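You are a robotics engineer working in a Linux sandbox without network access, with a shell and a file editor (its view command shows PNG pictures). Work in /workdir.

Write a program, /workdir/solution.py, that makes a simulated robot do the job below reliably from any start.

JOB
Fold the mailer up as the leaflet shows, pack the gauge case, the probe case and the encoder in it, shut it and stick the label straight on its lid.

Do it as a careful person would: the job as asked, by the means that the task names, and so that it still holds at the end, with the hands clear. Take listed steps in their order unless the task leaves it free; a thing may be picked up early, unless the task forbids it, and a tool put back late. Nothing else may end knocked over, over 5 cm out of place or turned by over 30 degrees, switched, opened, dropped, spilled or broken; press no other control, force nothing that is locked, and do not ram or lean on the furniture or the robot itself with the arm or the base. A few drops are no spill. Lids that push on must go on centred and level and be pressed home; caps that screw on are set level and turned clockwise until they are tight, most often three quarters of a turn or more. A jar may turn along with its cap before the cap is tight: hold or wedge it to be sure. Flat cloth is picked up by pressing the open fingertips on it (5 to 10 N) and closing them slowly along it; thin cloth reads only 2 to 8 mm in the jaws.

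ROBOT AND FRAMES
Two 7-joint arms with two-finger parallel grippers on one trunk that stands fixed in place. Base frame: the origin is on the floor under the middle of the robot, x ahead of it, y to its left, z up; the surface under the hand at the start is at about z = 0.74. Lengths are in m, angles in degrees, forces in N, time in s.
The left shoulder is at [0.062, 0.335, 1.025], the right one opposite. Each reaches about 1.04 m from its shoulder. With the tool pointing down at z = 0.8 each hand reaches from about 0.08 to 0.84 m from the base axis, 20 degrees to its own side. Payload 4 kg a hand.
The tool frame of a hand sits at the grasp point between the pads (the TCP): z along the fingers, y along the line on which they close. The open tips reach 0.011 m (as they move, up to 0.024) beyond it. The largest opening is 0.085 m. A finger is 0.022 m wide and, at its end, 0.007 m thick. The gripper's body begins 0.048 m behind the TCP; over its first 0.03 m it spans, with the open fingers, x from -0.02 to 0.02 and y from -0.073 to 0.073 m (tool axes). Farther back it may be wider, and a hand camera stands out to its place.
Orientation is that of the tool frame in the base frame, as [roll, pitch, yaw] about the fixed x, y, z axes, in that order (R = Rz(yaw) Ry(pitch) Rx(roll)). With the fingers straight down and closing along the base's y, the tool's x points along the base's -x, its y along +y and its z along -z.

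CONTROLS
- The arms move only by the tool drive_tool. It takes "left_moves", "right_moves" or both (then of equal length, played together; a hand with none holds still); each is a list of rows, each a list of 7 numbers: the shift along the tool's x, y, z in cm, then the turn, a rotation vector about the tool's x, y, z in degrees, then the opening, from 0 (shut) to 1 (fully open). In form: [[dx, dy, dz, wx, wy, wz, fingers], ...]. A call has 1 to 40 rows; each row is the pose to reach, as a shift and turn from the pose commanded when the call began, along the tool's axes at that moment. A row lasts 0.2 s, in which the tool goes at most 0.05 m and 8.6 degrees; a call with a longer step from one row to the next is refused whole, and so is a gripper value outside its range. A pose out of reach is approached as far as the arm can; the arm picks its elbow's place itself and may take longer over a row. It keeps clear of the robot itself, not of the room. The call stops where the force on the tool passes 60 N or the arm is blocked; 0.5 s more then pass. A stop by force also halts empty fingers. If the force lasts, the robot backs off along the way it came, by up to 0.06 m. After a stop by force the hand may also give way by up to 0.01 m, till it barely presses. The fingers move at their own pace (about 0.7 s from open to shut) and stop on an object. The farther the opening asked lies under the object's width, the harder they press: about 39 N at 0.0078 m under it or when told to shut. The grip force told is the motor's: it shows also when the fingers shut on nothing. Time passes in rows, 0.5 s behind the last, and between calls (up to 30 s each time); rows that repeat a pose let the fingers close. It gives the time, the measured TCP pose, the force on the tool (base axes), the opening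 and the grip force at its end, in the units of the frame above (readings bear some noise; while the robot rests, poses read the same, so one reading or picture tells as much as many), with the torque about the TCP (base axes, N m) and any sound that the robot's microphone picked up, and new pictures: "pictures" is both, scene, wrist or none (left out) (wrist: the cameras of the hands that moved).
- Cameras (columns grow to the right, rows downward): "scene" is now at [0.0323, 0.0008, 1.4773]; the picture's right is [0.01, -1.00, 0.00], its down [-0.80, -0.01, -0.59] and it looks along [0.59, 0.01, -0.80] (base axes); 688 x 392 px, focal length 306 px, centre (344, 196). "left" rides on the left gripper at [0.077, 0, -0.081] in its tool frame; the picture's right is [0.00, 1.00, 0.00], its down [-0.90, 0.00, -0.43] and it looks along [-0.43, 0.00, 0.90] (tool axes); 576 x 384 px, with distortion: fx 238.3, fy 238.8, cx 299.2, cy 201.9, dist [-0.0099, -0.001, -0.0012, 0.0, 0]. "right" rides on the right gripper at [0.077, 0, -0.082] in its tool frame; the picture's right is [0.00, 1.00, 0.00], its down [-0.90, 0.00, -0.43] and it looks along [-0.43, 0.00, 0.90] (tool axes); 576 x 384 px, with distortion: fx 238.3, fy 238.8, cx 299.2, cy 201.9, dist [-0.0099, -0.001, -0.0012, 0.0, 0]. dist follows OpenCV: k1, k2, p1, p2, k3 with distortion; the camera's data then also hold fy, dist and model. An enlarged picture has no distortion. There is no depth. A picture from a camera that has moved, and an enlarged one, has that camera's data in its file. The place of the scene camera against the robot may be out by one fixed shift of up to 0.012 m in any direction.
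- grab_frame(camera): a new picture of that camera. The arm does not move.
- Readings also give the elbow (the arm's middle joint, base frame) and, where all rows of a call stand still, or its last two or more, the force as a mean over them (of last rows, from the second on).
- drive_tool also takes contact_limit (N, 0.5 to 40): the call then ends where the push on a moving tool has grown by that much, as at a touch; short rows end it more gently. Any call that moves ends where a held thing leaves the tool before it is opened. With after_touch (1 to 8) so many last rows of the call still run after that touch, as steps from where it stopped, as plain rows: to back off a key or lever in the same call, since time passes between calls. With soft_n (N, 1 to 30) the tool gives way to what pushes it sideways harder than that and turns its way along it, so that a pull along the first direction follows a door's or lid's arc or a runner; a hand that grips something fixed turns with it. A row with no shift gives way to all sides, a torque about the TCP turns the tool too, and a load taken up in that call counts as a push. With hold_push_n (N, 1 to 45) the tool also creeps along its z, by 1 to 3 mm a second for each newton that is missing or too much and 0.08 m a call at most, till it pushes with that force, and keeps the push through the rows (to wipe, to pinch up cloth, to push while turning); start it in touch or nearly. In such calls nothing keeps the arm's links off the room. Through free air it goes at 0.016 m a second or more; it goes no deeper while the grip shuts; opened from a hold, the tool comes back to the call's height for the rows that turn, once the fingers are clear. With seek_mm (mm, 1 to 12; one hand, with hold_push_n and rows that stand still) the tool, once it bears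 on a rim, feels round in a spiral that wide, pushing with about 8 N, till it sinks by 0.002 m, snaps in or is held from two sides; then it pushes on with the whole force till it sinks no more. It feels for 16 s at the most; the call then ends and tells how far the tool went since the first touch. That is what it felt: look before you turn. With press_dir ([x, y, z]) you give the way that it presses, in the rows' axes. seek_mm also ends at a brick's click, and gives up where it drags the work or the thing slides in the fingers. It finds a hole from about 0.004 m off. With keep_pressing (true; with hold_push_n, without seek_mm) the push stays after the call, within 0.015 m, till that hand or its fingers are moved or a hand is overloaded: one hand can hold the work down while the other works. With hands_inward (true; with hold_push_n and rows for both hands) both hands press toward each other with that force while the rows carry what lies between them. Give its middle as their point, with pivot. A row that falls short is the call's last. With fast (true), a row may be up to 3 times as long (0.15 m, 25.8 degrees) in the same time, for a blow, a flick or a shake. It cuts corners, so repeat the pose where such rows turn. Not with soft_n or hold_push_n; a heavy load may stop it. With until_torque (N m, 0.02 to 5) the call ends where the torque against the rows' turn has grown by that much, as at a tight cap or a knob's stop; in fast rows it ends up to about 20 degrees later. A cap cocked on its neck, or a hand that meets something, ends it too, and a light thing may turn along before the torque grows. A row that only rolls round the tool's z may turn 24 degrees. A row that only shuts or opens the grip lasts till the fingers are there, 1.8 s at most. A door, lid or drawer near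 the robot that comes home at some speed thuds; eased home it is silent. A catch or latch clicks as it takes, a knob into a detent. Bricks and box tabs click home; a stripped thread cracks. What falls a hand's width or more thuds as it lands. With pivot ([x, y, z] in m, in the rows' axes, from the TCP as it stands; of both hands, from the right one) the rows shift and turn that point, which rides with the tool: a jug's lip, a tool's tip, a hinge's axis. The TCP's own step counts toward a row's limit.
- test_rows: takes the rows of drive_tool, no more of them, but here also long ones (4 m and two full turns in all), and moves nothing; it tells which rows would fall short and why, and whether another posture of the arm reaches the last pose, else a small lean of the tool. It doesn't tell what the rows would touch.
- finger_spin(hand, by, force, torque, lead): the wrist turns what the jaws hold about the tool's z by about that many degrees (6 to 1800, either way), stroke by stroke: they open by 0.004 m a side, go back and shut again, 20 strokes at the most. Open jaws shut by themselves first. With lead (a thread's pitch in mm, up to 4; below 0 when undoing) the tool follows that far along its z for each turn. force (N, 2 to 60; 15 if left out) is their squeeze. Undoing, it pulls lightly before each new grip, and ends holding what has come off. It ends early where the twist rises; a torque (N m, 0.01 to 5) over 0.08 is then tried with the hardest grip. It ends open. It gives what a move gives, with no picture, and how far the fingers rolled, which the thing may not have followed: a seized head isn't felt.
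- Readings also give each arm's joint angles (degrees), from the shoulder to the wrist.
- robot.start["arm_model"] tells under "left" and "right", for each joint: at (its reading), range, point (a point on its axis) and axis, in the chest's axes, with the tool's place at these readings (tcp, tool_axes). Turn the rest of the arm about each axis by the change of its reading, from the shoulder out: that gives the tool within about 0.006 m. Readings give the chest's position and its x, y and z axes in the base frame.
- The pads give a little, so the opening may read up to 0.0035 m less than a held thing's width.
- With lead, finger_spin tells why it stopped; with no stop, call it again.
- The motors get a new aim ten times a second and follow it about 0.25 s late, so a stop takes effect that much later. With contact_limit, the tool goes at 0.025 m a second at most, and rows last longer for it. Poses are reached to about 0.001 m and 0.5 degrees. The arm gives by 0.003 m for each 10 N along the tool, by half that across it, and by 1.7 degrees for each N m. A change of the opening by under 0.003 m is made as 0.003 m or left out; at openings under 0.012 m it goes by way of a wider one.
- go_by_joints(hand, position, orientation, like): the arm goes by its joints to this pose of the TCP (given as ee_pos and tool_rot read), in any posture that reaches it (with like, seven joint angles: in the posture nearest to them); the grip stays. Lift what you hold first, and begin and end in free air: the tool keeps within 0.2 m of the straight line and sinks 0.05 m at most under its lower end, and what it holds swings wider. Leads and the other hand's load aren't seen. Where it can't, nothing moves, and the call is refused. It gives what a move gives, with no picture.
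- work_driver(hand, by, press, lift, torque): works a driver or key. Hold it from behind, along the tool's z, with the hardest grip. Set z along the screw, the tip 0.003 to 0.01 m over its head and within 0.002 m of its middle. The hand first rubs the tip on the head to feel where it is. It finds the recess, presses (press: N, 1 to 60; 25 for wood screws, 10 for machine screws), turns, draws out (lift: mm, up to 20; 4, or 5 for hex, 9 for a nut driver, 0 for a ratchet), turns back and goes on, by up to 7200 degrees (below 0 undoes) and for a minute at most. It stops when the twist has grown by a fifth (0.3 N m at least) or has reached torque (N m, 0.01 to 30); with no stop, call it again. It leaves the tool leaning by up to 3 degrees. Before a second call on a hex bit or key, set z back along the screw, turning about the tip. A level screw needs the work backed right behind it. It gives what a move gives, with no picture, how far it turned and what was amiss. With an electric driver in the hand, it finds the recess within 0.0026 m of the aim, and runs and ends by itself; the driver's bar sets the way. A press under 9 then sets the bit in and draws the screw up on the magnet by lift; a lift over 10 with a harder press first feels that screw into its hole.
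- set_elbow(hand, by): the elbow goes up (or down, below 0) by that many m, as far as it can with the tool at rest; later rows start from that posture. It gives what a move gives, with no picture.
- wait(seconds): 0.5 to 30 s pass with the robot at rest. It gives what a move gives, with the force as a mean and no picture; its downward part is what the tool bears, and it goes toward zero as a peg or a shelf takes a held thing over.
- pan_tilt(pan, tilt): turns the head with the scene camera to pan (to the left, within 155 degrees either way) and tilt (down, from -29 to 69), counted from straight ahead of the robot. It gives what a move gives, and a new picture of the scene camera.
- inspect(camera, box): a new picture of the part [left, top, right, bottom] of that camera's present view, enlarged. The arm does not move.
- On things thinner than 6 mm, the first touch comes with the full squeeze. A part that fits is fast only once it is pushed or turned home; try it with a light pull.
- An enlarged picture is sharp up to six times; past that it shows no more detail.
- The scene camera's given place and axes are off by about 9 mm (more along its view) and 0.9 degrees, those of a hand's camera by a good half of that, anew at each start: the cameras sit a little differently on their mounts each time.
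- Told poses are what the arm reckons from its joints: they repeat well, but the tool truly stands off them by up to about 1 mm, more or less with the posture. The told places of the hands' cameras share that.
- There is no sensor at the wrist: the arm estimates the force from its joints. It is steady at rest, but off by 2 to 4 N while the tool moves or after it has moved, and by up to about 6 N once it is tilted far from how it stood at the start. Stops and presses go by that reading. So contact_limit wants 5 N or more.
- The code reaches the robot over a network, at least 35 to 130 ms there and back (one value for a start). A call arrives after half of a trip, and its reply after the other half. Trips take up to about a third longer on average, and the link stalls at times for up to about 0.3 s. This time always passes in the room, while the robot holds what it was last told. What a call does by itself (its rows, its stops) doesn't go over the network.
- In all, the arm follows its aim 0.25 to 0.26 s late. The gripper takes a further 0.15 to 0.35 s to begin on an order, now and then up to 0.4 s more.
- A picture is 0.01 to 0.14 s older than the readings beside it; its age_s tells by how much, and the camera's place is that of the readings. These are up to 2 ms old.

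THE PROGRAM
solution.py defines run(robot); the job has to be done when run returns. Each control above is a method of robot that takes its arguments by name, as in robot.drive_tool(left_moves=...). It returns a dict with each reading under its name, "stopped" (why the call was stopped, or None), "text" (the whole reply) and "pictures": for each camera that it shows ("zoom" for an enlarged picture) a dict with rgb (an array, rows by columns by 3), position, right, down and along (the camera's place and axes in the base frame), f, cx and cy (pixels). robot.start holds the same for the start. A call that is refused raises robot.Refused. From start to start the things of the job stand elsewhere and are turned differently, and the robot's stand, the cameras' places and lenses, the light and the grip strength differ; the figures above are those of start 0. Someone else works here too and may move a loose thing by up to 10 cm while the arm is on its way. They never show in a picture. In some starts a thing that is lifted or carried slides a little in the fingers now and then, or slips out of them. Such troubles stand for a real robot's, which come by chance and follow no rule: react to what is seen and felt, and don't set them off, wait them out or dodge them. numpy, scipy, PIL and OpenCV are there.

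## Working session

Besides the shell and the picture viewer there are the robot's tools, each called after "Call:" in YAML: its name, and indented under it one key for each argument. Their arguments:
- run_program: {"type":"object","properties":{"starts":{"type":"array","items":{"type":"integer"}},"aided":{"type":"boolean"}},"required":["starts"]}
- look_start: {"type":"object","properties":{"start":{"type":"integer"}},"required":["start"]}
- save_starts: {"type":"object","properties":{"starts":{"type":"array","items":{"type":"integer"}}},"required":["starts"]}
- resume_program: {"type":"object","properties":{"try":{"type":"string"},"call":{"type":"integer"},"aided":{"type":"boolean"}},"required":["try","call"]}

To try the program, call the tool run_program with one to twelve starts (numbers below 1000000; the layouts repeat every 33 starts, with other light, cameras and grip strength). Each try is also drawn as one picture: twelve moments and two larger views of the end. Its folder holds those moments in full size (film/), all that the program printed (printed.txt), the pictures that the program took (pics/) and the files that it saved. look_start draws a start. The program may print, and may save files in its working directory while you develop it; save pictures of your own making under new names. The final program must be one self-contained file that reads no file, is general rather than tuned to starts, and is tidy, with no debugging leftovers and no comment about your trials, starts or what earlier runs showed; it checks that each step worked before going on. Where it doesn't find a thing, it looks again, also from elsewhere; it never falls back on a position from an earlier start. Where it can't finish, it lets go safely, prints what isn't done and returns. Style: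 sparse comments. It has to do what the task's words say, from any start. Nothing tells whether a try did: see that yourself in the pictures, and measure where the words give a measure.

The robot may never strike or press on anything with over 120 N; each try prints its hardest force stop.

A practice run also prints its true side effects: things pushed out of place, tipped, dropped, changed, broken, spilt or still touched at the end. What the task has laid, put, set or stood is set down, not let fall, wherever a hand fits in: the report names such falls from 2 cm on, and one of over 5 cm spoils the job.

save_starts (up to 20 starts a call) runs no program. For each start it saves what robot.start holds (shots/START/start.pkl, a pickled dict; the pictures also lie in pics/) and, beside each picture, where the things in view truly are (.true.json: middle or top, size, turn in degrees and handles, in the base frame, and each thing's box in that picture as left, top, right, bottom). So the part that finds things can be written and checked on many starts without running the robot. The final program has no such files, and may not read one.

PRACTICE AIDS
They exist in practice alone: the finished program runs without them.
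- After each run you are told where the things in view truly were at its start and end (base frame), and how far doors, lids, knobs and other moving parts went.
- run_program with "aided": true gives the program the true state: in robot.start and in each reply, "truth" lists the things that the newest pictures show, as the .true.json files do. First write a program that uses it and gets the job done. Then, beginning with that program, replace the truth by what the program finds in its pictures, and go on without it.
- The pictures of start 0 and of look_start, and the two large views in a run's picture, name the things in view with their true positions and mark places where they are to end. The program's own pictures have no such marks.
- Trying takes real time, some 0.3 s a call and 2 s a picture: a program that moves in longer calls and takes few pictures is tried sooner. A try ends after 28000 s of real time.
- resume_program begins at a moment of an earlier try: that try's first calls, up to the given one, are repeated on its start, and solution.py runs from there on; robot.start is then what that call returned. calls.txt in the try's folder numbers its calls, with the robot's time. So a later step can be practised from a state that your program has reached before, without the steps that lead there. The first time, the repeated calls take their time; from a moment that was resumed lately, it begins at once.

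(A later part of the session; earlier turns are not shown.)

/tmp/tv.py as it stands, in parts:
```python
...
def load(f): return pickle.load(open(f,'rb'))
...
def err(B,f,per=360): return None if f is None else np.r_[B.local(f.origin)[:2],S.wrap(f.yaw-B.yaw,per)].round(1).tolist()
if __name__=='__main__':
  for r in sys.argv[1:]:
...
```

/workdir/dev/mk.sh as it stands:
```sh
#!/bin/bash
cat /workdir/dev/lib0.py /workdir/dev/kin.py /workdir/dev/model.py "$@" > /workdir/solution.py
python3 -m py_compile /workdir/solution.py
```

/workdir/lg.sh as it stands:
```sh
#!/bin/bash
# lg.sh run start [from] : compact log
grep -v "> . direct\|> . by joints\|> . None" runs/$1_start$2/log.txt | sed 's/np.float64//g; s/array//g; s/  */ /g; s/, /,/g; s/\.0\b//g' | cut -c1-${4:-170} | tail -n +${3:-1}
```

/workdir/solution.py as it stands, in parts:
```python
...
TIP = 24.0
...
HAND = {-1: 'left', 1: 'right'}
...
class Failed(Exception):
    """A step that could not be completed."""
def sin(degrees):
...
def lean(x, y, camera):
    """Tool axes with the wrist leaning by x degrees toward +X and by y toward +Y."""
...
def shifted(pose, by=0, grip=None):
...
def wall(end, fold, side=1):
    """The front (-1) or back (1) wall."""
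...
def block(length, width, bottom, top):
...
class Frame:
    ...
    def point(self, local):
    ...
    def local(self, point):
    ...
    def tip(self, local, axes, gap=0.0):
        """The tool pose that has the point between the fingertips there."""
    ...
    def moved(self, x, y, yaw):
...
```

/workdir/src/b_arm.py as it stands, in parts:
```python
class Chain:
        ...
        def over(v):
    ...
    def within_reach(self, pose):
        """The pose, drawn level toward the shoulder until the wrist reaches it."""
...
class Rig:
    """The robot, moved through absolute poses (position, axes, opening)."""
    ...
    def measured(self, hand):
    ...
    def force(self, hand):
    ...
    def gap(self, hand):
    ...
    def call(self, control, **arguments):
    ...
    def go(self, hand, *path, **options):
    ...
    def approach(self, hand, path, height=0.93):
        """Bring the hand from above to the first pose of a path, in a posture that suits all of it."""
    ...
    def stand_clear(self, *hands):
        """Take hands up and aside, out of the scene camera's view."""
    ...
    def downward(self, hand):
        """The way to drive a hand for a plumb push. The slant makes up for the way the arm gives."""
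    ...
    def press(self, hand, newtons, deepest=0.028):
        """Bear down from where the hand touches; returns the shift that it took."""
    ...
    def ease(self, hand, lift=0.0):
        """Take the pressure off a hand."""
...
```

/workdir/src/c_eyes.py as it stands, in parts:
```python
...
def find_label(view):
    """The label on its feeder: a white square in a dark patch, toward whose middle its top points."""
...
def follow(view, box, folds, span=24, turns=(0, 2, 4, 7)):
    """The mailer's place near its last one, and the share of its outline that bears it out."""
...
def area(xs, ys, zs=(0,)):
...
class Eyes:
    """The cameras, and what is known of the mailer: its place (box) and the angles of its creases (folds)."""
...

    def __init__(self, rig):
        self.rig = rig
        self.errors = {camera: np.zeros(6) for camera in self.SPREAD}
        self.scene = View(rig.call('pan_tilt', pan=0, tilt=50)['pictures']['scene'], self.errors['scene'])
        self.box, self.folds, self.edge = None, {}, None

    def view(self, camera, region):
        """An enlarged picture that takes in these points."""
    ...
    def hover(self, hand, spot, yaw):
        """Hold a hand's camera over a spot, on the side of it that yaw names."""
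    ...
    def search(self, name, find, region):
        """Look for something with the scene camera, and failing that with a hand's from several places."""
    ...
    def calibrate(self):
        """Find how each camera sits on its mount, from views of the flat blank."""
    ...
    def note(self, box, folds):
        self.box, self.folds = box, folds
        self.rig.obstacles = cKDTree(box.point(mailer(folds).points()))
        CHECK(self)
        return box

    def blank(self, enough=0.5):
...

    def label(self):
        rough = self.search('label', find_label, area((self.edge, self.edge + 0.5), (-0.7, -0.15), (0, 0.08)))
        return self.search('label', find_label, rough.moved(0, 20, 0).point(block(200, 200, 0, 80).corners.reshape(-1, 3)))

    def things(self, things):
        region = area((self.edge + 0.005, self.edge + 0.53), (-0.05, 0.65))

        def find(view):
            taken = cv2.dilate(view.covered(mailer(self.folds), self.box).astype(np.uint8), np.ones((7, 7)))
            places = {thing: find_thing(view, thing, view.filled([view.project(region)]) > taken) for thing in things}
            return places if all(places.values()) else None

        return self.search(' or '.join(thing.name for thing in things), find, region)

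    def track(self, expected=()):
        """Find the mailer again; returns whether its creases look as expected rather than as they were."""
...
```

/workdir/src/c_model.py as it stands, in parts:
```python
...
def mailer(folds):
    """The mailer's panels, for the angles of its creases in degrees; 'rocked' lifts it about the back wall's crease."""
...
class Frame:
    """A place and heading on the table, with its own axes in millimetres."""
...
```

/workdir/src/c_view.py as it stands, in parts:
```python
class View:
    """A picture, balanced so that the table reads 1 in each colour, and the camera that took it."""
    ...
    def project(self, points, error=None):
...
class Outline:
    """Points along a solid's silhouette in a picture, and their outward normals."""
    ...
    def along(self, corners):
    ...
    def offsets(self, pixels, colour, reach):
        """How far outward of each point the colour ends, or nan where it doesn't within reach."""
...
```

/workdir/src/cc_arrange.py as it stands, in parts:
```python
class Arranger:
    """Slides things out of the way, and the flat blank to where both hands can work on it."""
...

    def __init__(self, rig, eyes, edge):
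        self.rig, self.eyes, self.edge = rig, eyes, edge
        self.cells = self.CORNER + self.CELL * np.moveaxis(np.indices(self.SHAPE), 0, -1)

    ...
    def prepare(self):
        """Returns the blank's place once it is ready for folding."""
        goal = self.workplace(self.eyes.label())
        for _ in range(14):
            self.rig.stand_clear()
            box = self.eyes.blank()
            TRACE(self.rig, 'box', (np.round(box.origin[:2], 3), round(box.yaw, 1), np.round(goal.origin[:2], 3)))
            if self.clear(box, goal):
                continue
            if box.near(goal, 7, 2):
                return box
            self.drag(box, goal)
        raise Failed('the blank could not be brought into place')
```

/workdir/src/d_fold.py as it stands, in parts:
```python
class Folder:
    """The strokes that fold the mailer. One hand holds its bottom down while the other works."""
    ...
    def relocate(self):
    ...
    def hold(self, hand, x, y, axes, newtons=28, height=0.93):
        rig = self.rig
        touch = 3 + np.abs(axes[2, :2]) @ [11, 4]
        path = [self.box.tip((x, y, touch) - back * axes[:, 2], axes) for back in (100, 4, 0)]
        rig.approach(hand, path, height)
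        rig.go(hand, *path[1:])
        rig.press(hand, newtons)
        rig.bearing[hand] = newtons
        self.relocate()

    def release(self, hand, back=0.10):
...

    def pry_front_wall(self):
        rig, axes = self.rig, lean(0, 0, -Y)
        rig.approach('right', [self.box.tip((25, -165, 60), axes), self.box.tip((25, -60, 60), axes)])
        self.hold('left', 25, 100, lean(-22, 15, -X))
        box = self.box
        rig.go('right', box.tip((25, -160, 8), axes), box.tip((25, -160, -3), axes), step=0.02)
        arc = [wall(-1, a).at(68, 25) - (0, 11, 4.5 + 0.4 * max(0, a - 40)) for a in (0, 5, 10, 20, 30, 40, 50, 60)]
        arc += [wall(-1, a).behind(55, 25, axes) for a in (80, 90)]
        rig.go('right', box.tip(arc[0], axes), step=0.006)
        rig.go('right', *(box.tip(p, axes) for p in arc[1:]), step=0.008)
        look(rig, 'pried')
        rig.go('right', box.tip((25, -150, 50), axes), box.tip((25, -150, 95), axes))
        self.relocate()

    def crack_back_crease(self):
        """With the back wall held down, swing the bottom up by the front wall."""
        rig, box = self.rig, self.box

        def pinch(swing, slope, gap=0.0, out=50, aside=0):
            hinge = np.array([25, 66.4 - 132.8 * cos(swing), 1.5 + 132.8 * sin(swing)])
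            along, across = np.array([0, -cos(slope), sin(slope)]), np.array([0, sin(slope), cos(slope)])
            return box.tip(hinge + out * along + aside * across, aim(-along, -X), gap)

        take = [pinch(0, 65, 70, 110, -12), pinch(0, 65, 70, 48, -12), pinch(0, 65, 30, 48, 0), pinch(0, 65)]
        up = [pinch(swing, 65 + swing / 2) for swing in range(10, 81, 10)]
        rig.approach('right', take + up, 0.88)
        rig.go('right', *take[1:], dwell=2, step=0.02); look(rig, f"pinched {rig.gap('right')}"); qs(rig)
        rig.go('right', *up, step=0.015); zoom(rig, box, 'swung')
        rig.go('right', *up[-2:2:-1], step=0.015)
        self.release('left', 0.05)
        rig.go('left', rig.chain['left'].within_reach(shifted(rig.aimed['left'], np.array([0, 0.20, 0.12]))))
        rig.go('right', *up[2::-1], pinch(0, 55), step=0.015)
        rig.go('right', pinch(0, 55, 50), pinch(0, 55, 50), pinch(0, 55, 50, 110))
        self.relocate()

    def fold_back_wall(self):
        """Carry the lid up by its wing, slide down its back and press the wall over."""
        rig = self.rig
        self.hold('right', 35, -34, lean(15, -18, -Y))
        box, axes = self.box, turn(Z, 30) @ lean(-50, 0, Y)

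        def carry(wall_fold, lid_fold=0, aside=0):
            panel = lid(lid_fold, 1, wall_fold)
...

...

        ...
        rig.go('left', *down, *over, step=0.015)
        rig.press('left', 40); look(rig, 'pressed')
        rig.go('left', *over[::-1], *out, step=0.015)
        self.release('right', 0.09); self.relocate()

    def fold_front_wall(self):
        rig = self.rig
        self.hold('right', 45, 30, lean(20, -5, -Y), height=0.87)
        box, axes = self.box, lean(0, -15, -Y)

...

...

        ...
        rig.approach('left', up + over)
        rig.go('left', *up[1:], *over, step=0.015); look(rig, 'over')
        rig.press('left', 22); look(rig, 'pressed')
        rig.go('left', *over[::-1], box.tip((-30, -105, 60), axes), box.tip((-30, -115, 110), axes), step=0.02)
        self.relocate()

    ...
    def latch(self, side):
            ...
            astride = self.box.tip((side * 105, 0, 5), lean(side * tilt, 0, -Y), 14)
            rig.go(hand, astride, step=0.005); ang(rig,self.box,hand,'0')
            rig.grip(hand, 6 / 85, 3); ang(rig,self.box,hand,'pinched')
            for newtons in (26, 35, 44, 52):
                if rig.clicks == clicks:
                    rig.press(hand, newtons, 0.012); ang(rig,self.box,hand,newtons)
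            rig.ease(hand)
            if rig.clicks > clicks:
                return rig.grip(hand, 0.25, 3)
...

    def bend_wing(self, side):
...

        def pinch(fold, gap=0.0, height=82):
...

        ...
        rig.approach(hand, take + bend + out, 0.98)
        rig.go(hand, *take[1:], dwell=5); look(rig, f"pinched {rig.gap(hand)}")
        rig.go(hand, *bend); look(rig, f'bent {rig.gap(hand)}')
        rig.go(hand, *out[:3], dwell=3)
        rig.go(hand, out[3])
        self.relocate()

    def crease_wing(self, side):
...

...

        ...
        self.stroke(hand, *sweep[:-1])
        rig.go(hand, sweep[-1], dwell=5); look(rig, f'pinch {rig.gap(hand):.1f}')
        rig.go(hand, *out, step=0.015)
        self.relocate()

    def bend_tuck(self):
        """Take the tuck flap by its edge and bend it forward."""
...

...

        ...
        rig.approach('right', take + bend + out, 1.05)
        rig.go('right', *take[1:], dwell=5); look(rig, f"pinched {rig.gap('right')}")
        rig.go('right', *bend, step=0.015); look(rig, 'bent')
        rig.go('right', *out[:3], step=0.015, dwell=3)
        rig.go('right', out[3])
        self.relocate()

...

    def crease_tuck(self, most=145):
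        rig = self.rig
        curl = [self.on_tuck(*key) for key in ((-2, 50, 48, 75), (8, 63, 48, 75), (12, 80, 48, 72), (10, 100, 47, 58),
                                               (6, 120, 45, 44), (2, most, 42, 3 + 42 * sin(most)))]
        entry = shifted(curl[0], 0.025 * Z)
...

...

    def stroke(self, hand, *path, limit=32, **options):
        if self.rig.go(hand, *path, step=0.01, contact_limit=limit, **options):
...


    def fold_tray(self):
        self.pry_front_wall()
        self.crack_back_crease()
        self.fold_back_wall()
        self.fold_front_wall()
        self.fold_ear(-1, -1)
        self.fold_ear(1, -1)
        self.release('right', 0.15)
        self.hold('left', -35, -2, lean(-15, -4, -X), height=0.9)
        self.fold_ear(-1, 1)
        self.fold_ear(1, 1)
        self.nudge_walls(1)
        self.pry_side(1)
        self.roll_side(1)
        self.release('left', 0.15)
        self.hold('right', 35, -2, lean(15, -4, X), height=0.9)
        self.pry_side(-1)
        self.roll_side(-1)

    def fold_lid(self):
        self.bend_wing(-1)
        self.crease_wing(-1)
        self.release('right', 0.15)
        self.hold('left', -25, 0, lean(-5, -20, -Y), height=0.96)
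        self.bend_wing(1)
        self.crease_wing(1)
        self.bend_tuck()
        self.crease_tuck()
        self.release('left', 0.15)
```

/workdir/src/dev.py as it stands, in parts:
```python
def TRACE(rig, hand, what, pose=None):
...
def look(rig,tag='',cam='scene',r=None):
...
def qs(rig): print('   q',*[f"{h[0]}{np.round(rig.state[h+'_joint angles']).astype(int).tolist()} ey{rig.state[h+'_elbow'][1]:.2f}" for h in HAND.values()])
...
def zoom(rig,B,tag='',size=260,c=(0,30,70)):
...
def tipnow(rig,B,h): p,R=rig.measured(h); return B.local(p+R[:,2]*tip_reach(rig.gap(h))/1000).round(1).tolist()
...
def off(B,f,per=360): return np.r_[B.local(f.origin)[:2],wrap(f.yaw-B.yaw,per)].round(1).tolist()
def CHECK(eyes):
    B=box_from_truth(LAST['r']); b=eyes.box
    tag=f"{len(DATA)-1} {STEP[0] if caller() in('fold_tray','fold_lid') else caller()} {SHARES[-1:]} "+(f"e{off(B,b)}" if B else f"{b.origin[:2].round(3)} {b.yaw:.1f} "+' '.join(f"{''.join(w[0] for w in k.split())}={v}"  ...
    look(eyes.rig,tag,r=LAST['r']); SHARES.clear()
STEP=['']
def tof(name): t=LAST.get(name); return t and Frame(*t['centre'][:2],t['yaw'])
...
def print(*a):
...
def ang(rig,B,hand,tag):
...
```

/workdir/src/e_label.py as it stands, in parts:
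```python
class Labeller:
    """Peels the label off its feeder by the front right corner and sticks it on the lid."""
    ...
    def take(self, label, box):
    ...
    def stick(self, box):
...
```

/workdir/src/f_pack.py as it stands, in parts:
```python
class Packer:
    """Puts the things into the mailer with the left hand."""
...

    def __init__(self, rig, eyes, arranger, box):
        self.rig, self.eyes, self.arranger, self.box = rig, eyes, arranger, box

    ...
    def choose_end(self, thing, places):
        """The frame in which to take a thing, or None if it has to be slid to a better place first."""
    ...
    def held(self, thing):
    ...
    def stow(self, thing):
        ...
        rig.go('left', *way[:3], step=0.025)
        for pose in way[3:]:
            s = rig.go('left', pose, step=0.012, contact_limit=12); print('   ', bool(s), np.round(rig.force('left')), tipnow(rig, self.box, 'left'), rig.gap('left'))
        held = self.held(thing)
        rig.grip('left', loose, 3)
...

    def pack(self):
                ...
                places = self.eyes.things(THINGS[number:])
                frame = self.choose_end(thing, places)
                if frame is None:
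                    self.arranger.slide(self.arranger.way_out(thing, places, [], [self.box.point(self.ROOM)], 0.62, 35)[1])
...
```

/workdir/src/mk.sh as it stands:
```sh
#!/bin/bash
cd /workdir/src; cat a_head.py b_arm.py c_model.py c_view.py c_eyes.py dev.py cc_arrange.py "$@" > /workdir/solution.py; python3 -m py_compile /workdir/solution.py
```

```bash
cd /workdir; python3 - <<'E'
import re
p='src/c_eyes.py'; s=open(p).read()
old=s[s.index("    def label(self):"):s.index("    def things(")]
s=s.replace(old,'''    def label(self):
        return self.search('label', find_label, area((self.edge, self.edge + 0.5), (-0.7, -0.15), (0, 0.08)))

    def label_closely(self):
        rough = self.label()
        self.hover('right', rough.origin, 180)
        return find_label(self.view('right', rough.moved(0, 20, 0).point(block(190, 190, 0, 80).corners.reshape(-1, 3)))) or rough

''')
open(p,'w').write(s)

p='src/cc_arrange.py'; s=open(p).read()
s=s.replace('''rig, eyes, edge):
        self.rig, self.eyes, self.edge = rig, eyes, edge''','''rig, eyes):
        self.rig, self.eyes, self.edge = rig, eyes, eyes.edge''')
s=s.replace('''        """Returns the blank's place once it is ready for folding."""\n''','').replace("                return box\n            self.drag","                return\n            self.drag")
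s=s.replace("            TRACE(self.rig, 'box', (np.round(box.origin[:2], 3), round(box.yaw, 1), np.round(goal.origin[:2], 3)))\n","")
open(p,'w').write(s)

p='src/f_pack.py'; s=open(p).read()
s=s.replace('''rig, eyes, arranger, box):
        self.rig, self.eyes, self.arranger, self.box = rig, eyes, arranger, box''','''rig, eyes, arranger):
        self.rig, self.eyes, self.arranger, self.box = rig, eyes, arranger, eyes.box''')
s=s.replace("                frame = self.choose_end(thing, places)\n","                print('  thing', tof(thing.name) and off(tof(thing.name), places[thing], 180))\n                frame = self.choose_end(thing, places)\n")
s=s.replace('''        for pose in way[3:]:
            s = rig.go('left', pose, step=0.012, contact_limit=12); print('   ', bool(s), np.round(rig.force('left')), tipnow(rig, self.box, 'left'), rig.gap('left'))
''','''        s = rig.go('left', *way[3:], step=0.012, contact_limit=12); print('   stow', bool(s), np.round(rig.force('left')), tipnow(rig, self.box, 'left'), rig.gap('left'))
''')
open(p,'w').write(s)

p='src/d_fold.py'; s=open(p).read()
old=s[s.index("    def __init__"):s.index("    def pry_front_wall")]
new='''    # Holds: the hand, its place on the mailer, its axes and the height from which it comes.
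    ON_BACK_WALL = 'left', (25, 100), lean(-22, 15, -X), 0.93
    IN_FRONT = 'right', (35, -34), lean(15, -18, -Y), 0.93
    AT_BACK = 'right', (45, 30), lean(20, -5, -Y), 0.87
    FROM_LEFT = 'left', (-35, -2), lean(-15, -4, -X), 0.90
    FROM_RIGHT = 'right', (35, -2), lean(15, -4, X), 0.90
    UNDER_TUCK = 'left', (-25, 0), lean(-5, -20, -Y), 0.96

    def __init__(self, rig, eyes):
        self.rig, self.eyes, self.held = rig, eyes, None

    @property
    def box(self):
        return self.eyes.box

    def hold(self, hold, folds=()):
        if hold is self.held:
            return
        self.release()
        rig, (hand, spot, axes, height) = self.rig, hold
        touch = 3 + np.abs(axes[2, :2]) @ [11, 4]
        path = [self.box.tip((*spot, touch) - back * axes[:, 2], axes) for back in (100, 4, 0)]
        rig.approach(hand, path, height)
        rig.go(hand, *path[1:])
        rig.press(hand, 28)
        rig.bearing[hand], self.held = 28, hold
        self.eyes.folds.update(folds)
        self.eyes.track()

    def release(self, back=0.15):
        if self.held:
            rig, hand, self.held = self.rig, self.held[0], None
            rig.ease(hand, 0.005)
            rig.go(hand, shifted(rig.aimed[hand], -back * rig.aimed[hand][1][:, 2]))

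    def step(self, name, folds, stroke, *arguments):
        """Do a stroke, and again if it didn't feel right or the creases don't stand at these angles after it."""
        STEP[0] = name
        for _ in range(3):
            felt = stroke(*arguments) is not False
            if self.eyes.track(folds if felt else {}) and felt:
                return
            print('RETRY', name, felt)
        raise Failed(f'the {name} would not fold')

    def stroke(self, hand, *path, **options):
        if self.rig.go(hand, *path, step=0.01, contact_limit=32, **options):
            raise Failed('a fold met more resistance than it should')

    def holds_card(self, hand, layers=1):
        TRACE(self.rig, hand, f'gap {self.rig.gap(hand):.1f}') if not 1.5 < self.rig.gap(hand) < 5 * layers else 0
        return bool(1.5 < self.rig.gap(hand) < 5 * layers)

    def tip_height(self, hand):
        position, axes = self.rig.measured(hand)
        return self.box.local(position)[2] + TIP * axes[2, 2]

'''
s=s.replace(old,new)
s=s[:s.index("    def stroke(self, hand, *path, limit")]
s=s.replace("        self.relocate()\n","").replace("; self.relocate()","")
s=s.replace("self.hold('left', 25, 100, lean(-22, 15, -X))","self.hold(self.ON_BACK_WALL)")
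s=s.replace('''        """With the back wall held down, swing the bottom up by the front wall."""
''','''        """With the back wall held down, swing the bottom up by the front wall."""
        self.hold(self.ON_BACK_WALL)
''')
s=s.replace("self.release('left', 0.05)","self.release(0.05)").replace("self.release('right', 0.09)","self.release(0.09)")
s=s.replace("self.hold('right', 35, -34, lean(15, -18, -Y))","self.hold(self.IN_FRONT, {'rocked': 0, 'back': 27})")
s=s.replace("self.hold('right', 45, 30, lean(20, -5, -Y), height=0.87)","self.hold(self.AT_BACK)")
s=s.replace('''        rig.go('right', *take[1:], dwell=2, step=0.02); look(rig, f"pinched {rig.gap('right')}"); qs(rig)
        rig.go('right', *up, step=0.015); zoom(rig, box, 'swung')
''','''        rig.go('right', *take[1:], dwell=4, step=0.02)
        if not self.holds_card('right'):
            rig.go('right', take[1], take[0])
            return False
        rig.go('right', *up, step=0.015)
''')
s=s.replace("pinch(0, 55, 50), pinch(0, 55, 50), pinch(0, 55, 50, 110))\n","pinch(0, 55, 50), pinch(0, 55, 50), pinch(0, 55, 50, 110))\n        rig.go('right', rig.chain['right'].within_reach(shifted(rig.aimed['right'], np.array([0, -0.20, 0.08]))))\n")
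s=s.replace("        look(rig, 'pried')\n","")
s=s.replace("        rig.press('left', 40); look(rig, 'pressed')\n","        rig.press('left', 40); print('  back tip', round(self.tip_height('left'), 1), np.round(rig.force('left')))\n")
s=s.replace("""step=0.015); look(rig, 'over')
        rig.press('left', 22); look(rig, 'pressed')
""","""step=0.015); print('  front tip', round(self.tip_height('left'), 1), np.round(rig.force('left')))
        rig.go('left', shifted(over[-1], 0.01 * rig.downward('left')), step=0.005)
        rig.press('left', 24, 0.012); print('  front tip', round(self.tip_height('left'), 1), np.round(rig.force('left')))
""")
s=re.sub(r"; look\(rig, ?[^\n]*","",s); s=re.sub(r"; zoom\(rig[^\n]*","",s)
s=s.replace("; ang(rig,self.box,hand,'0')","").replace("; ang(rig,self.box,hand,'pinched')","").replace("; ang(rig,self.box,hand,newtons)","")
s=s.replace("            rig.ease(hand)\n            if rig.clicks","            print('  latch', tilt, rig.clicks - clicks, tipnow(rig, self.box, hand), rig.gap(hand), np.round(rig.force(hand)))\n            rig.ease(hand)\n            if rig.clicks")
s=s.replace('''        rig.go(hand, *take[1:], dwell=5)
        rig.go(hand, *bend)
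''','''        rig.go(hand, *take[1:], dwell=5)
        if not self.holds_card(hand):
            rig.go(hand, take[1], take[0])
            return False
        rig.go(hand, *bend)
''')
s=s.replace('''        rig.go(hand, sweep[-1], dwell=5)
        rig.go(hand, *out, step=0.015)
''','''        rig.go(hand, sweep[-1], dwell=5)
        pinched = self.holds_card(hand, 2)
        rig.go(hand, *out, step=0.015)
        return pinched
''')
s=s.replace('''        rig.go('right', *take[1:], dwell=5)
        rig.go('right', *bend''','''        rig.go('right', *take[1:], dwell=5)
        if not self.holds_card('right'):
            rig.go('right', take[1], take[0])
            return False
        rig.go('right', *bend''')
s=s.replace("def crease_tuck(self, most=145):","def crease_tuck(self):").replace("(2, most, 42, 3 + 42 * sin(most))","(2, 145, 42, 27)")
s+='''    def fold_tray(self):
        self.step('front wall', {'front': 38}, self.pry_front_wall)
        self.step('back wall', {'rocked': 21, 'back': 21}, self.crack_back_crease)
        self.step('back wall', {'back': 82, 'lid': -29, 'left back ear': -39, 'right back ear': -39}, self.fold_back_wall)
        self.step('front wall', {'front': 85, 'left front ear': -37, 'right front ear': -37}, self.fold_front_wall)
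        for side, name in HAND.items():
            self.hold(self.FROM_LEFT if side > 0 else self.AT_BACK)
            self.step(name + ' front ear', {name + ' front ear': 88, 'front': 81}, self.fold_ear, -1, side)
            self.step(name + ' back ear', {name + ' back ear': 88, 'back': 76 - 6 * side}, self.fold_ear, 1, side)
        self.step('lid', {'front': 87, 'back': 86, 'lid': -1}, self.nudge_walls, 1)
        for side, name in reversed(HAND.items()):
            self.hold(self.FROM_LEFT if side > 0 else self.FROM_RIGHT)
            self.step(name + ' side', {name + ' inner': 27}, self.pry_side, side)
            rolled = {name + ' outer': 90, name + ' ridge': 80, name + ' inner': 100, 'front': 90, 'back': 89}
            self.step(name + ' side', {**rolled, name + ' front ear': 90, name + ' back ear': 90}, self.roll_side, side)

    def fold_lid(self):
        for side, name in HAND.items():
            self.hold(self.UNDER_TUCK if side > 0 else self.FROM_RIGHT)
            self.step(name + ' wing', {name + ' wing': 53}, self.bend_wing, side)
            self.step(name + ' wing', {name + ' wing': 93, 'lid': -3}, self.crease_wing, side)
        self.step('tuck flap', {'tuck': 49}, self.bend_tuck)
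        self.step('tuck flap', {'tuck': 73}, self.crease_tuck)
        self.release()

    def shut(self):
        self.step('lid', {'lid': 90, 'tuck': 90, 'back': 90, 'left wing': 90, 'right wing': 90}, self.shut_lid)
'''
open(p,'w').write(s)
p='src/dev.py'; s=open(p).read()
s=s.replace("in('fold_tray','fold_lid')","in('fold_tray','fold_lid','shut')")
open(p,'w').write(s)
E
cat > src/t1.py <<'E'

def run(robot):
    rig=Rig(robot); eyes=Eyes(rig)
    if rig.state['left_elbow'][1]>.39: rig.call('set_elbow',hand='left',by=.2)
    rig.stand_clear(); eyes.calibrate()
    a=Arranger(rig,eyes); a.prepare()
    f=Folder(rig,eyes); f.fold_tray(); f.fold_lid(); rig.stand_clear(); eyes.track()
    Packer(rig,eyes,a).pack(); rig.stand_clear(); eyes.track(); zoom(rig,f.box,'packed',200)
    f.shut(); rig.stand_clear(); eyes.track()
    L=Labeller(rig); l=eyes.label_closely(); print('label',tof('label') and off(tof('label'),l)); L.take(l,f.box); L.stick(f.box); rig.stand_clear(); eyes.track()
E
src/mk.sh d_fold.py e_label.py f_pack.py t1.py; python3 -m pyflakes solution.py 2>/dev/null | grep -v "redefin\|unused" | head; grep -n "look(\|zoom(\|relocate\|rise(" src/d_fold.py src/f_pack.py src/b_arm.py src/cc_arrange.py
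```

```text
(no output)
```

Call:
run_program:
  starts: [13]
  aided: true

```text
start 13: the program ran to its end; ended at 1007 s after 448 calls; force stops 0; side effects: none; picture: runs/063_start13/film.png
truly, at the start (base frame, m): mailer middle [0.475, -0.005, 0.741], turned -64.0 degrees; gauge case middle [0.446, 0.477, 0.748], turned 77.0 degrees; mailer inside top [0.479, -0.003, 0.743], turned -64.0 degrees; probe case middle [0.63, 0.446, 0.748], turned 22.0 degrees; encoder middle [0.692, 0.287, 0.748], turned 3.0 degrees; label middle [0.586, -0.401, 0.815], turned -53.0 degrees; mailer front wall middle [0.382, -0.051, 0.741], turned to 0.0 degrees (shut 90.0, open 0.0); mailer right outer wall middle [0.54, -0.136, 0.741], turned to -0.0 degrees (shut 90.0, open 0.0); mailer right front ear middle [0.443, -0.172, 0.741], turned to -0.0 degrees (shut 90.0, open 0.0); mailer back wall middle [0.569, 0.041, 0.741], turned to -0.0 degrees (shut 90.0, open 0.0); mailer right wall top middle [0.558, -0.172, 0.741], turned to 0.0 degrees (shut 90.0, open 0.0); mailer right back ear middle [0.627, -0.08, 0.741], turned to 0.0 degrees (shut 90.0, open 0.0); mailer left front ear middle [0.323, 0.07, 0.741], turned to -0.0 degrees (shut 90.0, open 0.0); mailer left outer wall middle [0.41, 0.126, 0.741], turned to -0.0 degrees (shut 90.0, open 0.0); mailer right inner wall middle [0.576, -0.209, 0.741], turned to 0.0 degrees (shut 90.0, open 0.0); mailer left back ear middle [0.507, 0.162, 0.741], turned to 0.0 degrees (shut 90.0, open 0.0)
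truly, at the end (base frame, m): mailer middle [0.443, 0.031, 0.741], turned -90.0 degrees; gauge case middle [0.448, 0.087, 0.751], turned -1.0 degrees; mailer inside top [0.447, 0.031, 0.743], turned -90.0 degrees; probe case middle [0.454, -0.035, 0.751], turned 179.0 degrees; encoder middle [0.455, 0.024, 0.751], turned 179.0 degrees; label middle [0.44, 0.011, 0.816], turned -88.0 degrees; mailer left wall top middle [0.443, 0.136, 0.817], turned to 79.5 degrees (shut 90.0, open 0.0); label feeder middle [0.612, -0.381, 0.777], turned -53.0 degrees; mailer left outer wall middle [0.443, 0.139, 0.779], turned to 89.7 degrees (shut 90.0, open 0.0); mailer left lid wing middle [0.444, 0.126, 0.786], turned to 93.1 degrees (shut 90.0, open 0.0); mailer left front ear middle [0.407, 0.136, 0.778], turned to 89.6 degrees (shut 90.0, open 0.0); mailer left inner wall middle [0.443, 0.132, 0.781], turned to 99.8 degrees (shut 90.0, open 0.0); mailer left back ear middle [0.479, 0.136, 0.777], turned to 89.6 degrees (shut 90.0, open 0.0); mailer right wall top middle [0.443, -0.074, 0.817], turned to 84.7 degrees (shut 90.0, open 0.0); mailer right outer wall middle [0.443, -0.078, 0.779], turned to 89.7 degrees (shut 90.0, open 0.0); mailer right front ear middle [0.407, -0.074, 0.778], turned to 89.6 degrees (shut 90.0, open 0.0)
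truly, parts that move: mailer front wall turns from 90 (shut) to 0 (open) degrees: 0 at the start, -0.2 to 162 on the way, 89.3 at the end; mailer right outer wall turns from 90 (shut) to 0 (open) degrees: -0 at the start, -0 to 90.4 on the way, 89.7 at the end; mailer right front ear turns from 90 (shut) to 0 (open) degrees: -0 at the start, -78.8 to 167.2 on the way, 89.6 at the end; mailer back wall turns from 90 (shut) to 0 (open) degrees: -0 at the start, -0 to 161.8 on the way, 91 at the end; mailer right wall top turns from 90 (shut) to 0 (open) degrees: 0 at the start, 0 to 87.4 on the way, 84.7 at the end; mailer right back ear turns from 90 (shut) to 0 (open) degrees: 0 at the start, -78.6 to 166.3 on the way, 89.6 at the end; mailer left front ear turns from 90 (shut) to 0 (open) degrees: -0 at the start, -78.8 to 166.9 on the way, 89.6 at the end; mailer left outer wall turns from 90 (shut) to 0 (open) degrees: -0 at the start, -0 to 90.4 on the way, 89.7 at the end
```

```bash
cd /workdir; ./lg.sh 063 13 1 170
```

```text
 0 calibrate [0.77] e[-18.5,-14.1,0.9] t8 [0.475,-0.005] -64 
 > r travel missed [1,-1,3]
 > c ((0.9),[18.6,14.9,-1.3,0.9,0.2,9.9,1.2,0.8,1.1,-1.5,3.3,-5.6,-0.4,-0.1,0.8,0.4,1.8,18.4,-0,0.4,0.2]) 
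 10 prepare [0.98] e[-0.2,1.3,-0.3] t60 [0.475,-0.005] -64 
 > l [(15,[0.696,0.286],[0.66,0.345])] 
 12 prepare [0.98] e[-0.2,1.3,-0.3] t82 [0.475,-0.005] -64 
 > l [] 
 14 prepare [0.98] e[-0.7,1.5,-0.4] t105 [0.453,0.031] -84 
 > l [] 
 16 prepare [0.97] e[-0.6,1.6,-0.4] t127 [0.448,0.034] -87 
 > l [] 
 18 prepare [0.96] e[-0.8,2.1,-0.4] t150 [0.445,0.034] -88 
 > l [] 
 20 hold [((0.66),0)] e[-0.6,1.5,-0.5] t166 L[-2,-1,26] R[-4,0,0] [0.445,0.034] -88 
 21 front wall [((0.63),5157)] e[-0.8,1.9,-0.1] t174 L[6,-2,22] [0.452,0.034] -88 fw=39
 22 back wall [((0.92),13888)] e[-1.1,-6.3,-0.4] t209 [0.451,0.033] -89 27 fw=37
 > r travel missed [1,33,-12]
 23 hold [((0.81),0)] e[-0.7,2.1,-0.4] t228 R[-3,-3,28] [0.443,0.033] -89 bw=26 fw=37
 back tip 19.1 [ 3. -0. 40.]
 24 back wall [((0.79),5603)] e[-0.3,2,-0.3] t264 [0.443,0.033] -89 bw=82 fw=37 lbe=-38 lid=-28 rbe=-38
 25 hold [((0.85),0)] e[-0.4,1.7,-0.4] t270 R[1,0,27] [0.443,0.033] -89 bw=82 fw=37 lbe=-38 lid=-28 rbe=-38
 front tip 36.2 [-8. 4. 19.]
 front tip 23.4 [ 2. 0. 25.]
 26 front wall [((0.66),4035)] e[-0.5,1.9,-0.3] t297 R[1,1,27] [0.443,0.033] -89 bw=82 lfe=-40 lid=-28 rbe=-38 rfe=-40
 27 left front ear [((0.84),531)] e[-0.3,1.9,-0.5] t328 R[0,0,28] [0.443,0.033] -89 bw=82 fw=82 lfe=83 lid=-28 rbe=-38 rfe=-40
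 28 left back ear [((0.87),464)] e[-0.4,1.8,-0.5] t345 R[1,0,27] [0.443,0.033] -89 bw=82 fw=82 lfe=83 rbe=-38
 29 hold [((0.75),0)] e[-0.5,1.6,-0.5] t356 L[-2,0,29] [0.442,0.032] -89 bw=82 fw=82 lfe=83 lid=-29 rbe=-38
 30 right front ear [((0.78),396)] e[-0.4,1.7,-0.4] t367 L[-2,0,29] [0.442,0.032] -89 bw=82 fw=81 lfe=83
 31 right back ear [((0.78),2310)] e[-0.4,1.8,-0.4] t391 L[-1,-2,28] [0.442,0.032] -89 bw=69 fw=81 lfe=83
 32 lid [((0.79),5793)] e[-0.2,2,-0.4] t426 L[-1,0,28] [0.443,0.032] -89 bw=87 lfe=83
 33 right side [((0.8),1013)] e[-0,1.5,-0.6] t438 L[-1,2,27] [0.443,0.034] -89 bw=87 lfe=83 riw=27
 > r stopped in row 12 (right hand): the held thing left the tool; the commanded pose is now the measured one [-0,-0,0]
 > s click,click 
 latch 0 2 [107.7,0.8,5.3] 9.5 [-2. -9. 53.]
 34 right side [((0.68),8619)] e[-0.3,1.4,-0.4] t488 L[-4,1,28] [0.443,0.031] -89 lfe=83 riw=93 rwt=86
 35 hold [((0.66),0)] e[-0.4,2,-0.6] t515 R[-3,1,27] [0.443,0.031] -89 riw=93 rwt=86
 36 left side [((0.8),1405)] e[-0.4,2,-0.4] t526 R[-3,-4,27] [0.444,0.025] -89 liw=28 lid=-2 riw=93 rwt=86
 > l stopped in row 12 (left hand): the held thing left the tool; the commanded pose is now the measured one [-1,0,-1]
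 > s click,click 
 latch 0 2 [-107.6,-0.1,5.4] 9.1 [-2. 6. 52.]
 37 left side [((0.67),8900)] e[0,2,-0.3] t571 R[-5,-3,29] [0.444,0.027] -89 liw=98 lwt=81 riw=93 rwt=86
 38 left wing [((0.76),2100)] e[0.2,1.7,-0.5] t590 R[-4,-3,29] [0.444,0.028] -89 llw=52 riw=94 rwt=86
 39 left wing [((0.82),2090)] e[0.2,1.8,-0.3] t617 R[-1,2,26] [0.442,0.032] -87 liw=99 llw=93 lid=-5 riw=94 rwt=86
 40 hold [((0.58),0)] e[0.1,1.9,-0.5] t639 L[-1,1,30] [0.442,0.032] -87 liw=99 lwt=80 lid=-5 rwt=86
 41 right wing [((0.68),1733)] e[0.2,1.6,-0.3] t666 L[-1,1,30] [0.442,0.032] -87 liw=99 lwt=80 riw=94 rlw=52
 42 right wing [((0.67),1453)] e[0.2,1.8,-0.3] t689 L[-1,1,29] [0.442,0.032] -87 liw=100 lwt=80 riw=94 rlw=92
 43 tuck flap [((0.75),6101)] e[-0.1,1.6,-0.2] t704 L[-1,1,29] [0.442,0.032] -87 liw=100 lwt=80 riw=94 tf=49
 44 tuck flap [((0.72),0)] e[0,1.5,-0.2] t721 L[0,1,29] [0.442,0.032] -87 liw=100 lwt=80 riw=95 tf=74
 45 run [((0.98),0)] e[-0,1.5,-0.6] t730 [0.442,0.032] -87 liw=100 llw=93 lwt=80 rlw=92 tf=74
 thing [1.8,-4,0.8]
 > l [1.7] 
 > l stopped in row 4 (left hand): the force on the tool changed by as much as was asked; the commanded pose now lies on the row's line,as far along as the tool got [2,-4
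 thing [2.3,-4.4,0.8]
 > l [1.9] 
 > l gap 50.2 
 stow False [ 2. -2. -1.] [-55.3,3.7,18.6] 50.2
 thing [5.2,-3.1,-0.9]
 > l [3.2 1.6] 
 > l gap 36.1 
 stow False [-1. -0. 1.] [64.1,3.7,16.8] 36.1
 thing [5.3,-1.2,0.5]
 > l [2.9 1.6] 
 > l gap 39.9 
 stow False [ 0. -1. -1.] [7.2,4.1,10.6] 39.9
 50 run [((0.98),0)] e[-0.1,1.5,-0.6] t859 [0.442,0.032] -87 liw=100 llw=93 lwt=80 rlw=92 tf=74
 packed t859 [0.442,0.032] -87 liw=100 llw=93 lwt=80 rlw=92 tf=74
 51 lid [((0.68),14392)] e[-0.1,1.3,0.1] t893 [0.44,0.031] -87 liw=100 llw=93 lwt=80 lid=91 rlw=92 rwt=85 tf=89
 52 run [((0.58),0)] e[0.4,-0.6,-0.2] t896 [0.44,0.031] -87 liw=100 llw=93 lwt=80 rwt=85
label [-0.2,1.9,-0.1]
 > r ((1.4),0,1,70,5) 
 in g 39.1 [-4,-4,19] [34,-28,68] ([0,-2,76],0,0,[0.814,0.817])
 > r stopped in row 7 (right hand): the held thing left the tool; the commanded pose is now the measured one [0,0,-1]
 scooped g 40.3 [0,0,-1] [33,-1,92] ([-6,3,91],0,0,[0.814,0.849])
 shut g 0.4 [-1,-3,1] [33,-22,85] ([-5,2,91],0,0,[0.814,0.847])
 peel g 0.4 [0,-4,0] [32,-22,88] ([-7,4,94],1,2,[0.814,0.853])
 peel g 0.4 [0,-5,0] [30,-22,93] ([-9,4,97],1,6,[0.814,0.859])
 peel g 0.4 [0,-1,1] [28,-19,102] ([-8,7,101],-1,15,[0.815,0.868])
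 peel g 0.4 [0,-1,0] [30,-16,119] ([-6,8,109],-1,30,[0.815,0.883])
 peel g 0.4 [0,-1,0] [32,-16,147] ([-3,-6,122],4,66,[0.815,0.909])
 peel g 0.4 [0,-1,0] [33,-20,195] ([-1,-17,170],4,75,[0.859,0.961])
 above g 0.4 [0,-1,1] [53,-6,161] ([20,5,138],-352,58,[0.835,0.922])
 above t941 [0.44,0.031] -87 lwt=80 lid=91 riw=95 rlw=92 rwt=85
 laid g 0.4 [1,0,1] [54,-25,85] ([20,-1,89],-358,2,[0.816,0.841])
 [-1. 1. 9.] [29.9,33.1,81.2]
 [-2. 1. 11.] [-3.8,33,80.9]
 [-1. -1. 9.] [-3.3,-0.6,79.7]
 [-1. -0. 10.] [-3.2,-33.6,78.4]
 [-0. 1. 10.] [30.3,-0.3,79.7]
 held t973 L[0,1,10] R[-1,-1,-7] [0.443,0.031] -90 lwt=80 lid=91 riw=95 rlw=92 rwt=85
 open g 18.2 [1,-1,0] [53,-19,92] ([20,0,88],-361,2,[0.814,0.842])
 out g 18.2 [1,0,0] [53,-44,117] ([20,0,77],-361,2,[0.814,0.819])
 free t979 L[0,1,10] [0.443,0.031] -90 lwt=80 lid=91 riw=95 rlw=92 rwt=85
 [-2. -0. 9.] [63.9,33.1,80.8]
 [-0. 1. 11.] [63,0.3,79.6]
 [-2. -0. 9.] [29.2,-33.4,78.7]
 [-2. -1. 9.] [63,-33.9,78.6]
 done g 18.2 [0,-1,1] [185,-58,186] ([20,0,76],-361,2,[0.814,0.818])
 done t1001 [0.443,0.031] -90 liw=100 llw=93 lwt=80 riw=95 rlw=92 rwt=85
 > r travel missed [2,19,-6]
 55 run [((0.62),0)] e[-0.1,-0.4,-0.4] t1007 [0.443,0.031] -90 liw=100 llw=93 lwt=80 rwt=85
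```

```bash
cd /workdir
cat > /tmp/ov.py <<'E'
import sys; sys.path.insert(0,'/tmp')
from tv import *
def tile(r,k,folds=None):
    d=load(f'/workdir/runs/{r}/d{k:03d}.pkl'); im=cv2.resize(d['zoom']['rgb'],None,fx=1,fy=1); v=S.View(d['zoom'],d['errors'][d['cam']]); F=folds or d['folds']
    b,sh=S.follow(v,S.Frame(*d['box']),F); M=S.mailer({**F,**S.FITTED}); px=v.project(b.point(M.corners)); o=S.Outline(v,M,px); f=o.offsets(px,v.colour['brown'],5)
    for p,x in zip(o.along(px),f): cv2.circle(im,tuple(np.round(p).astype(int).tolist()),1,(0,200,0) if abs(x)<1.5 else (255,0,0) if np.isfinite(x) else (0,0,255),-1)
    cv2.putText(im,f'{k} {sh:.2f}',(5,25),0,.8,(255,0,0),2); return im
if __name__=='__main__':
    ims=[tile(sys.argv[1],int(k)) for k in sys.argv[2:]]; cv2.imwrite('/tmp/m.png',np.hstack(ims)[...,::-1])
E
python3 /tmp/ov.py 063_start13 52 55
```

```text
(no output)
```

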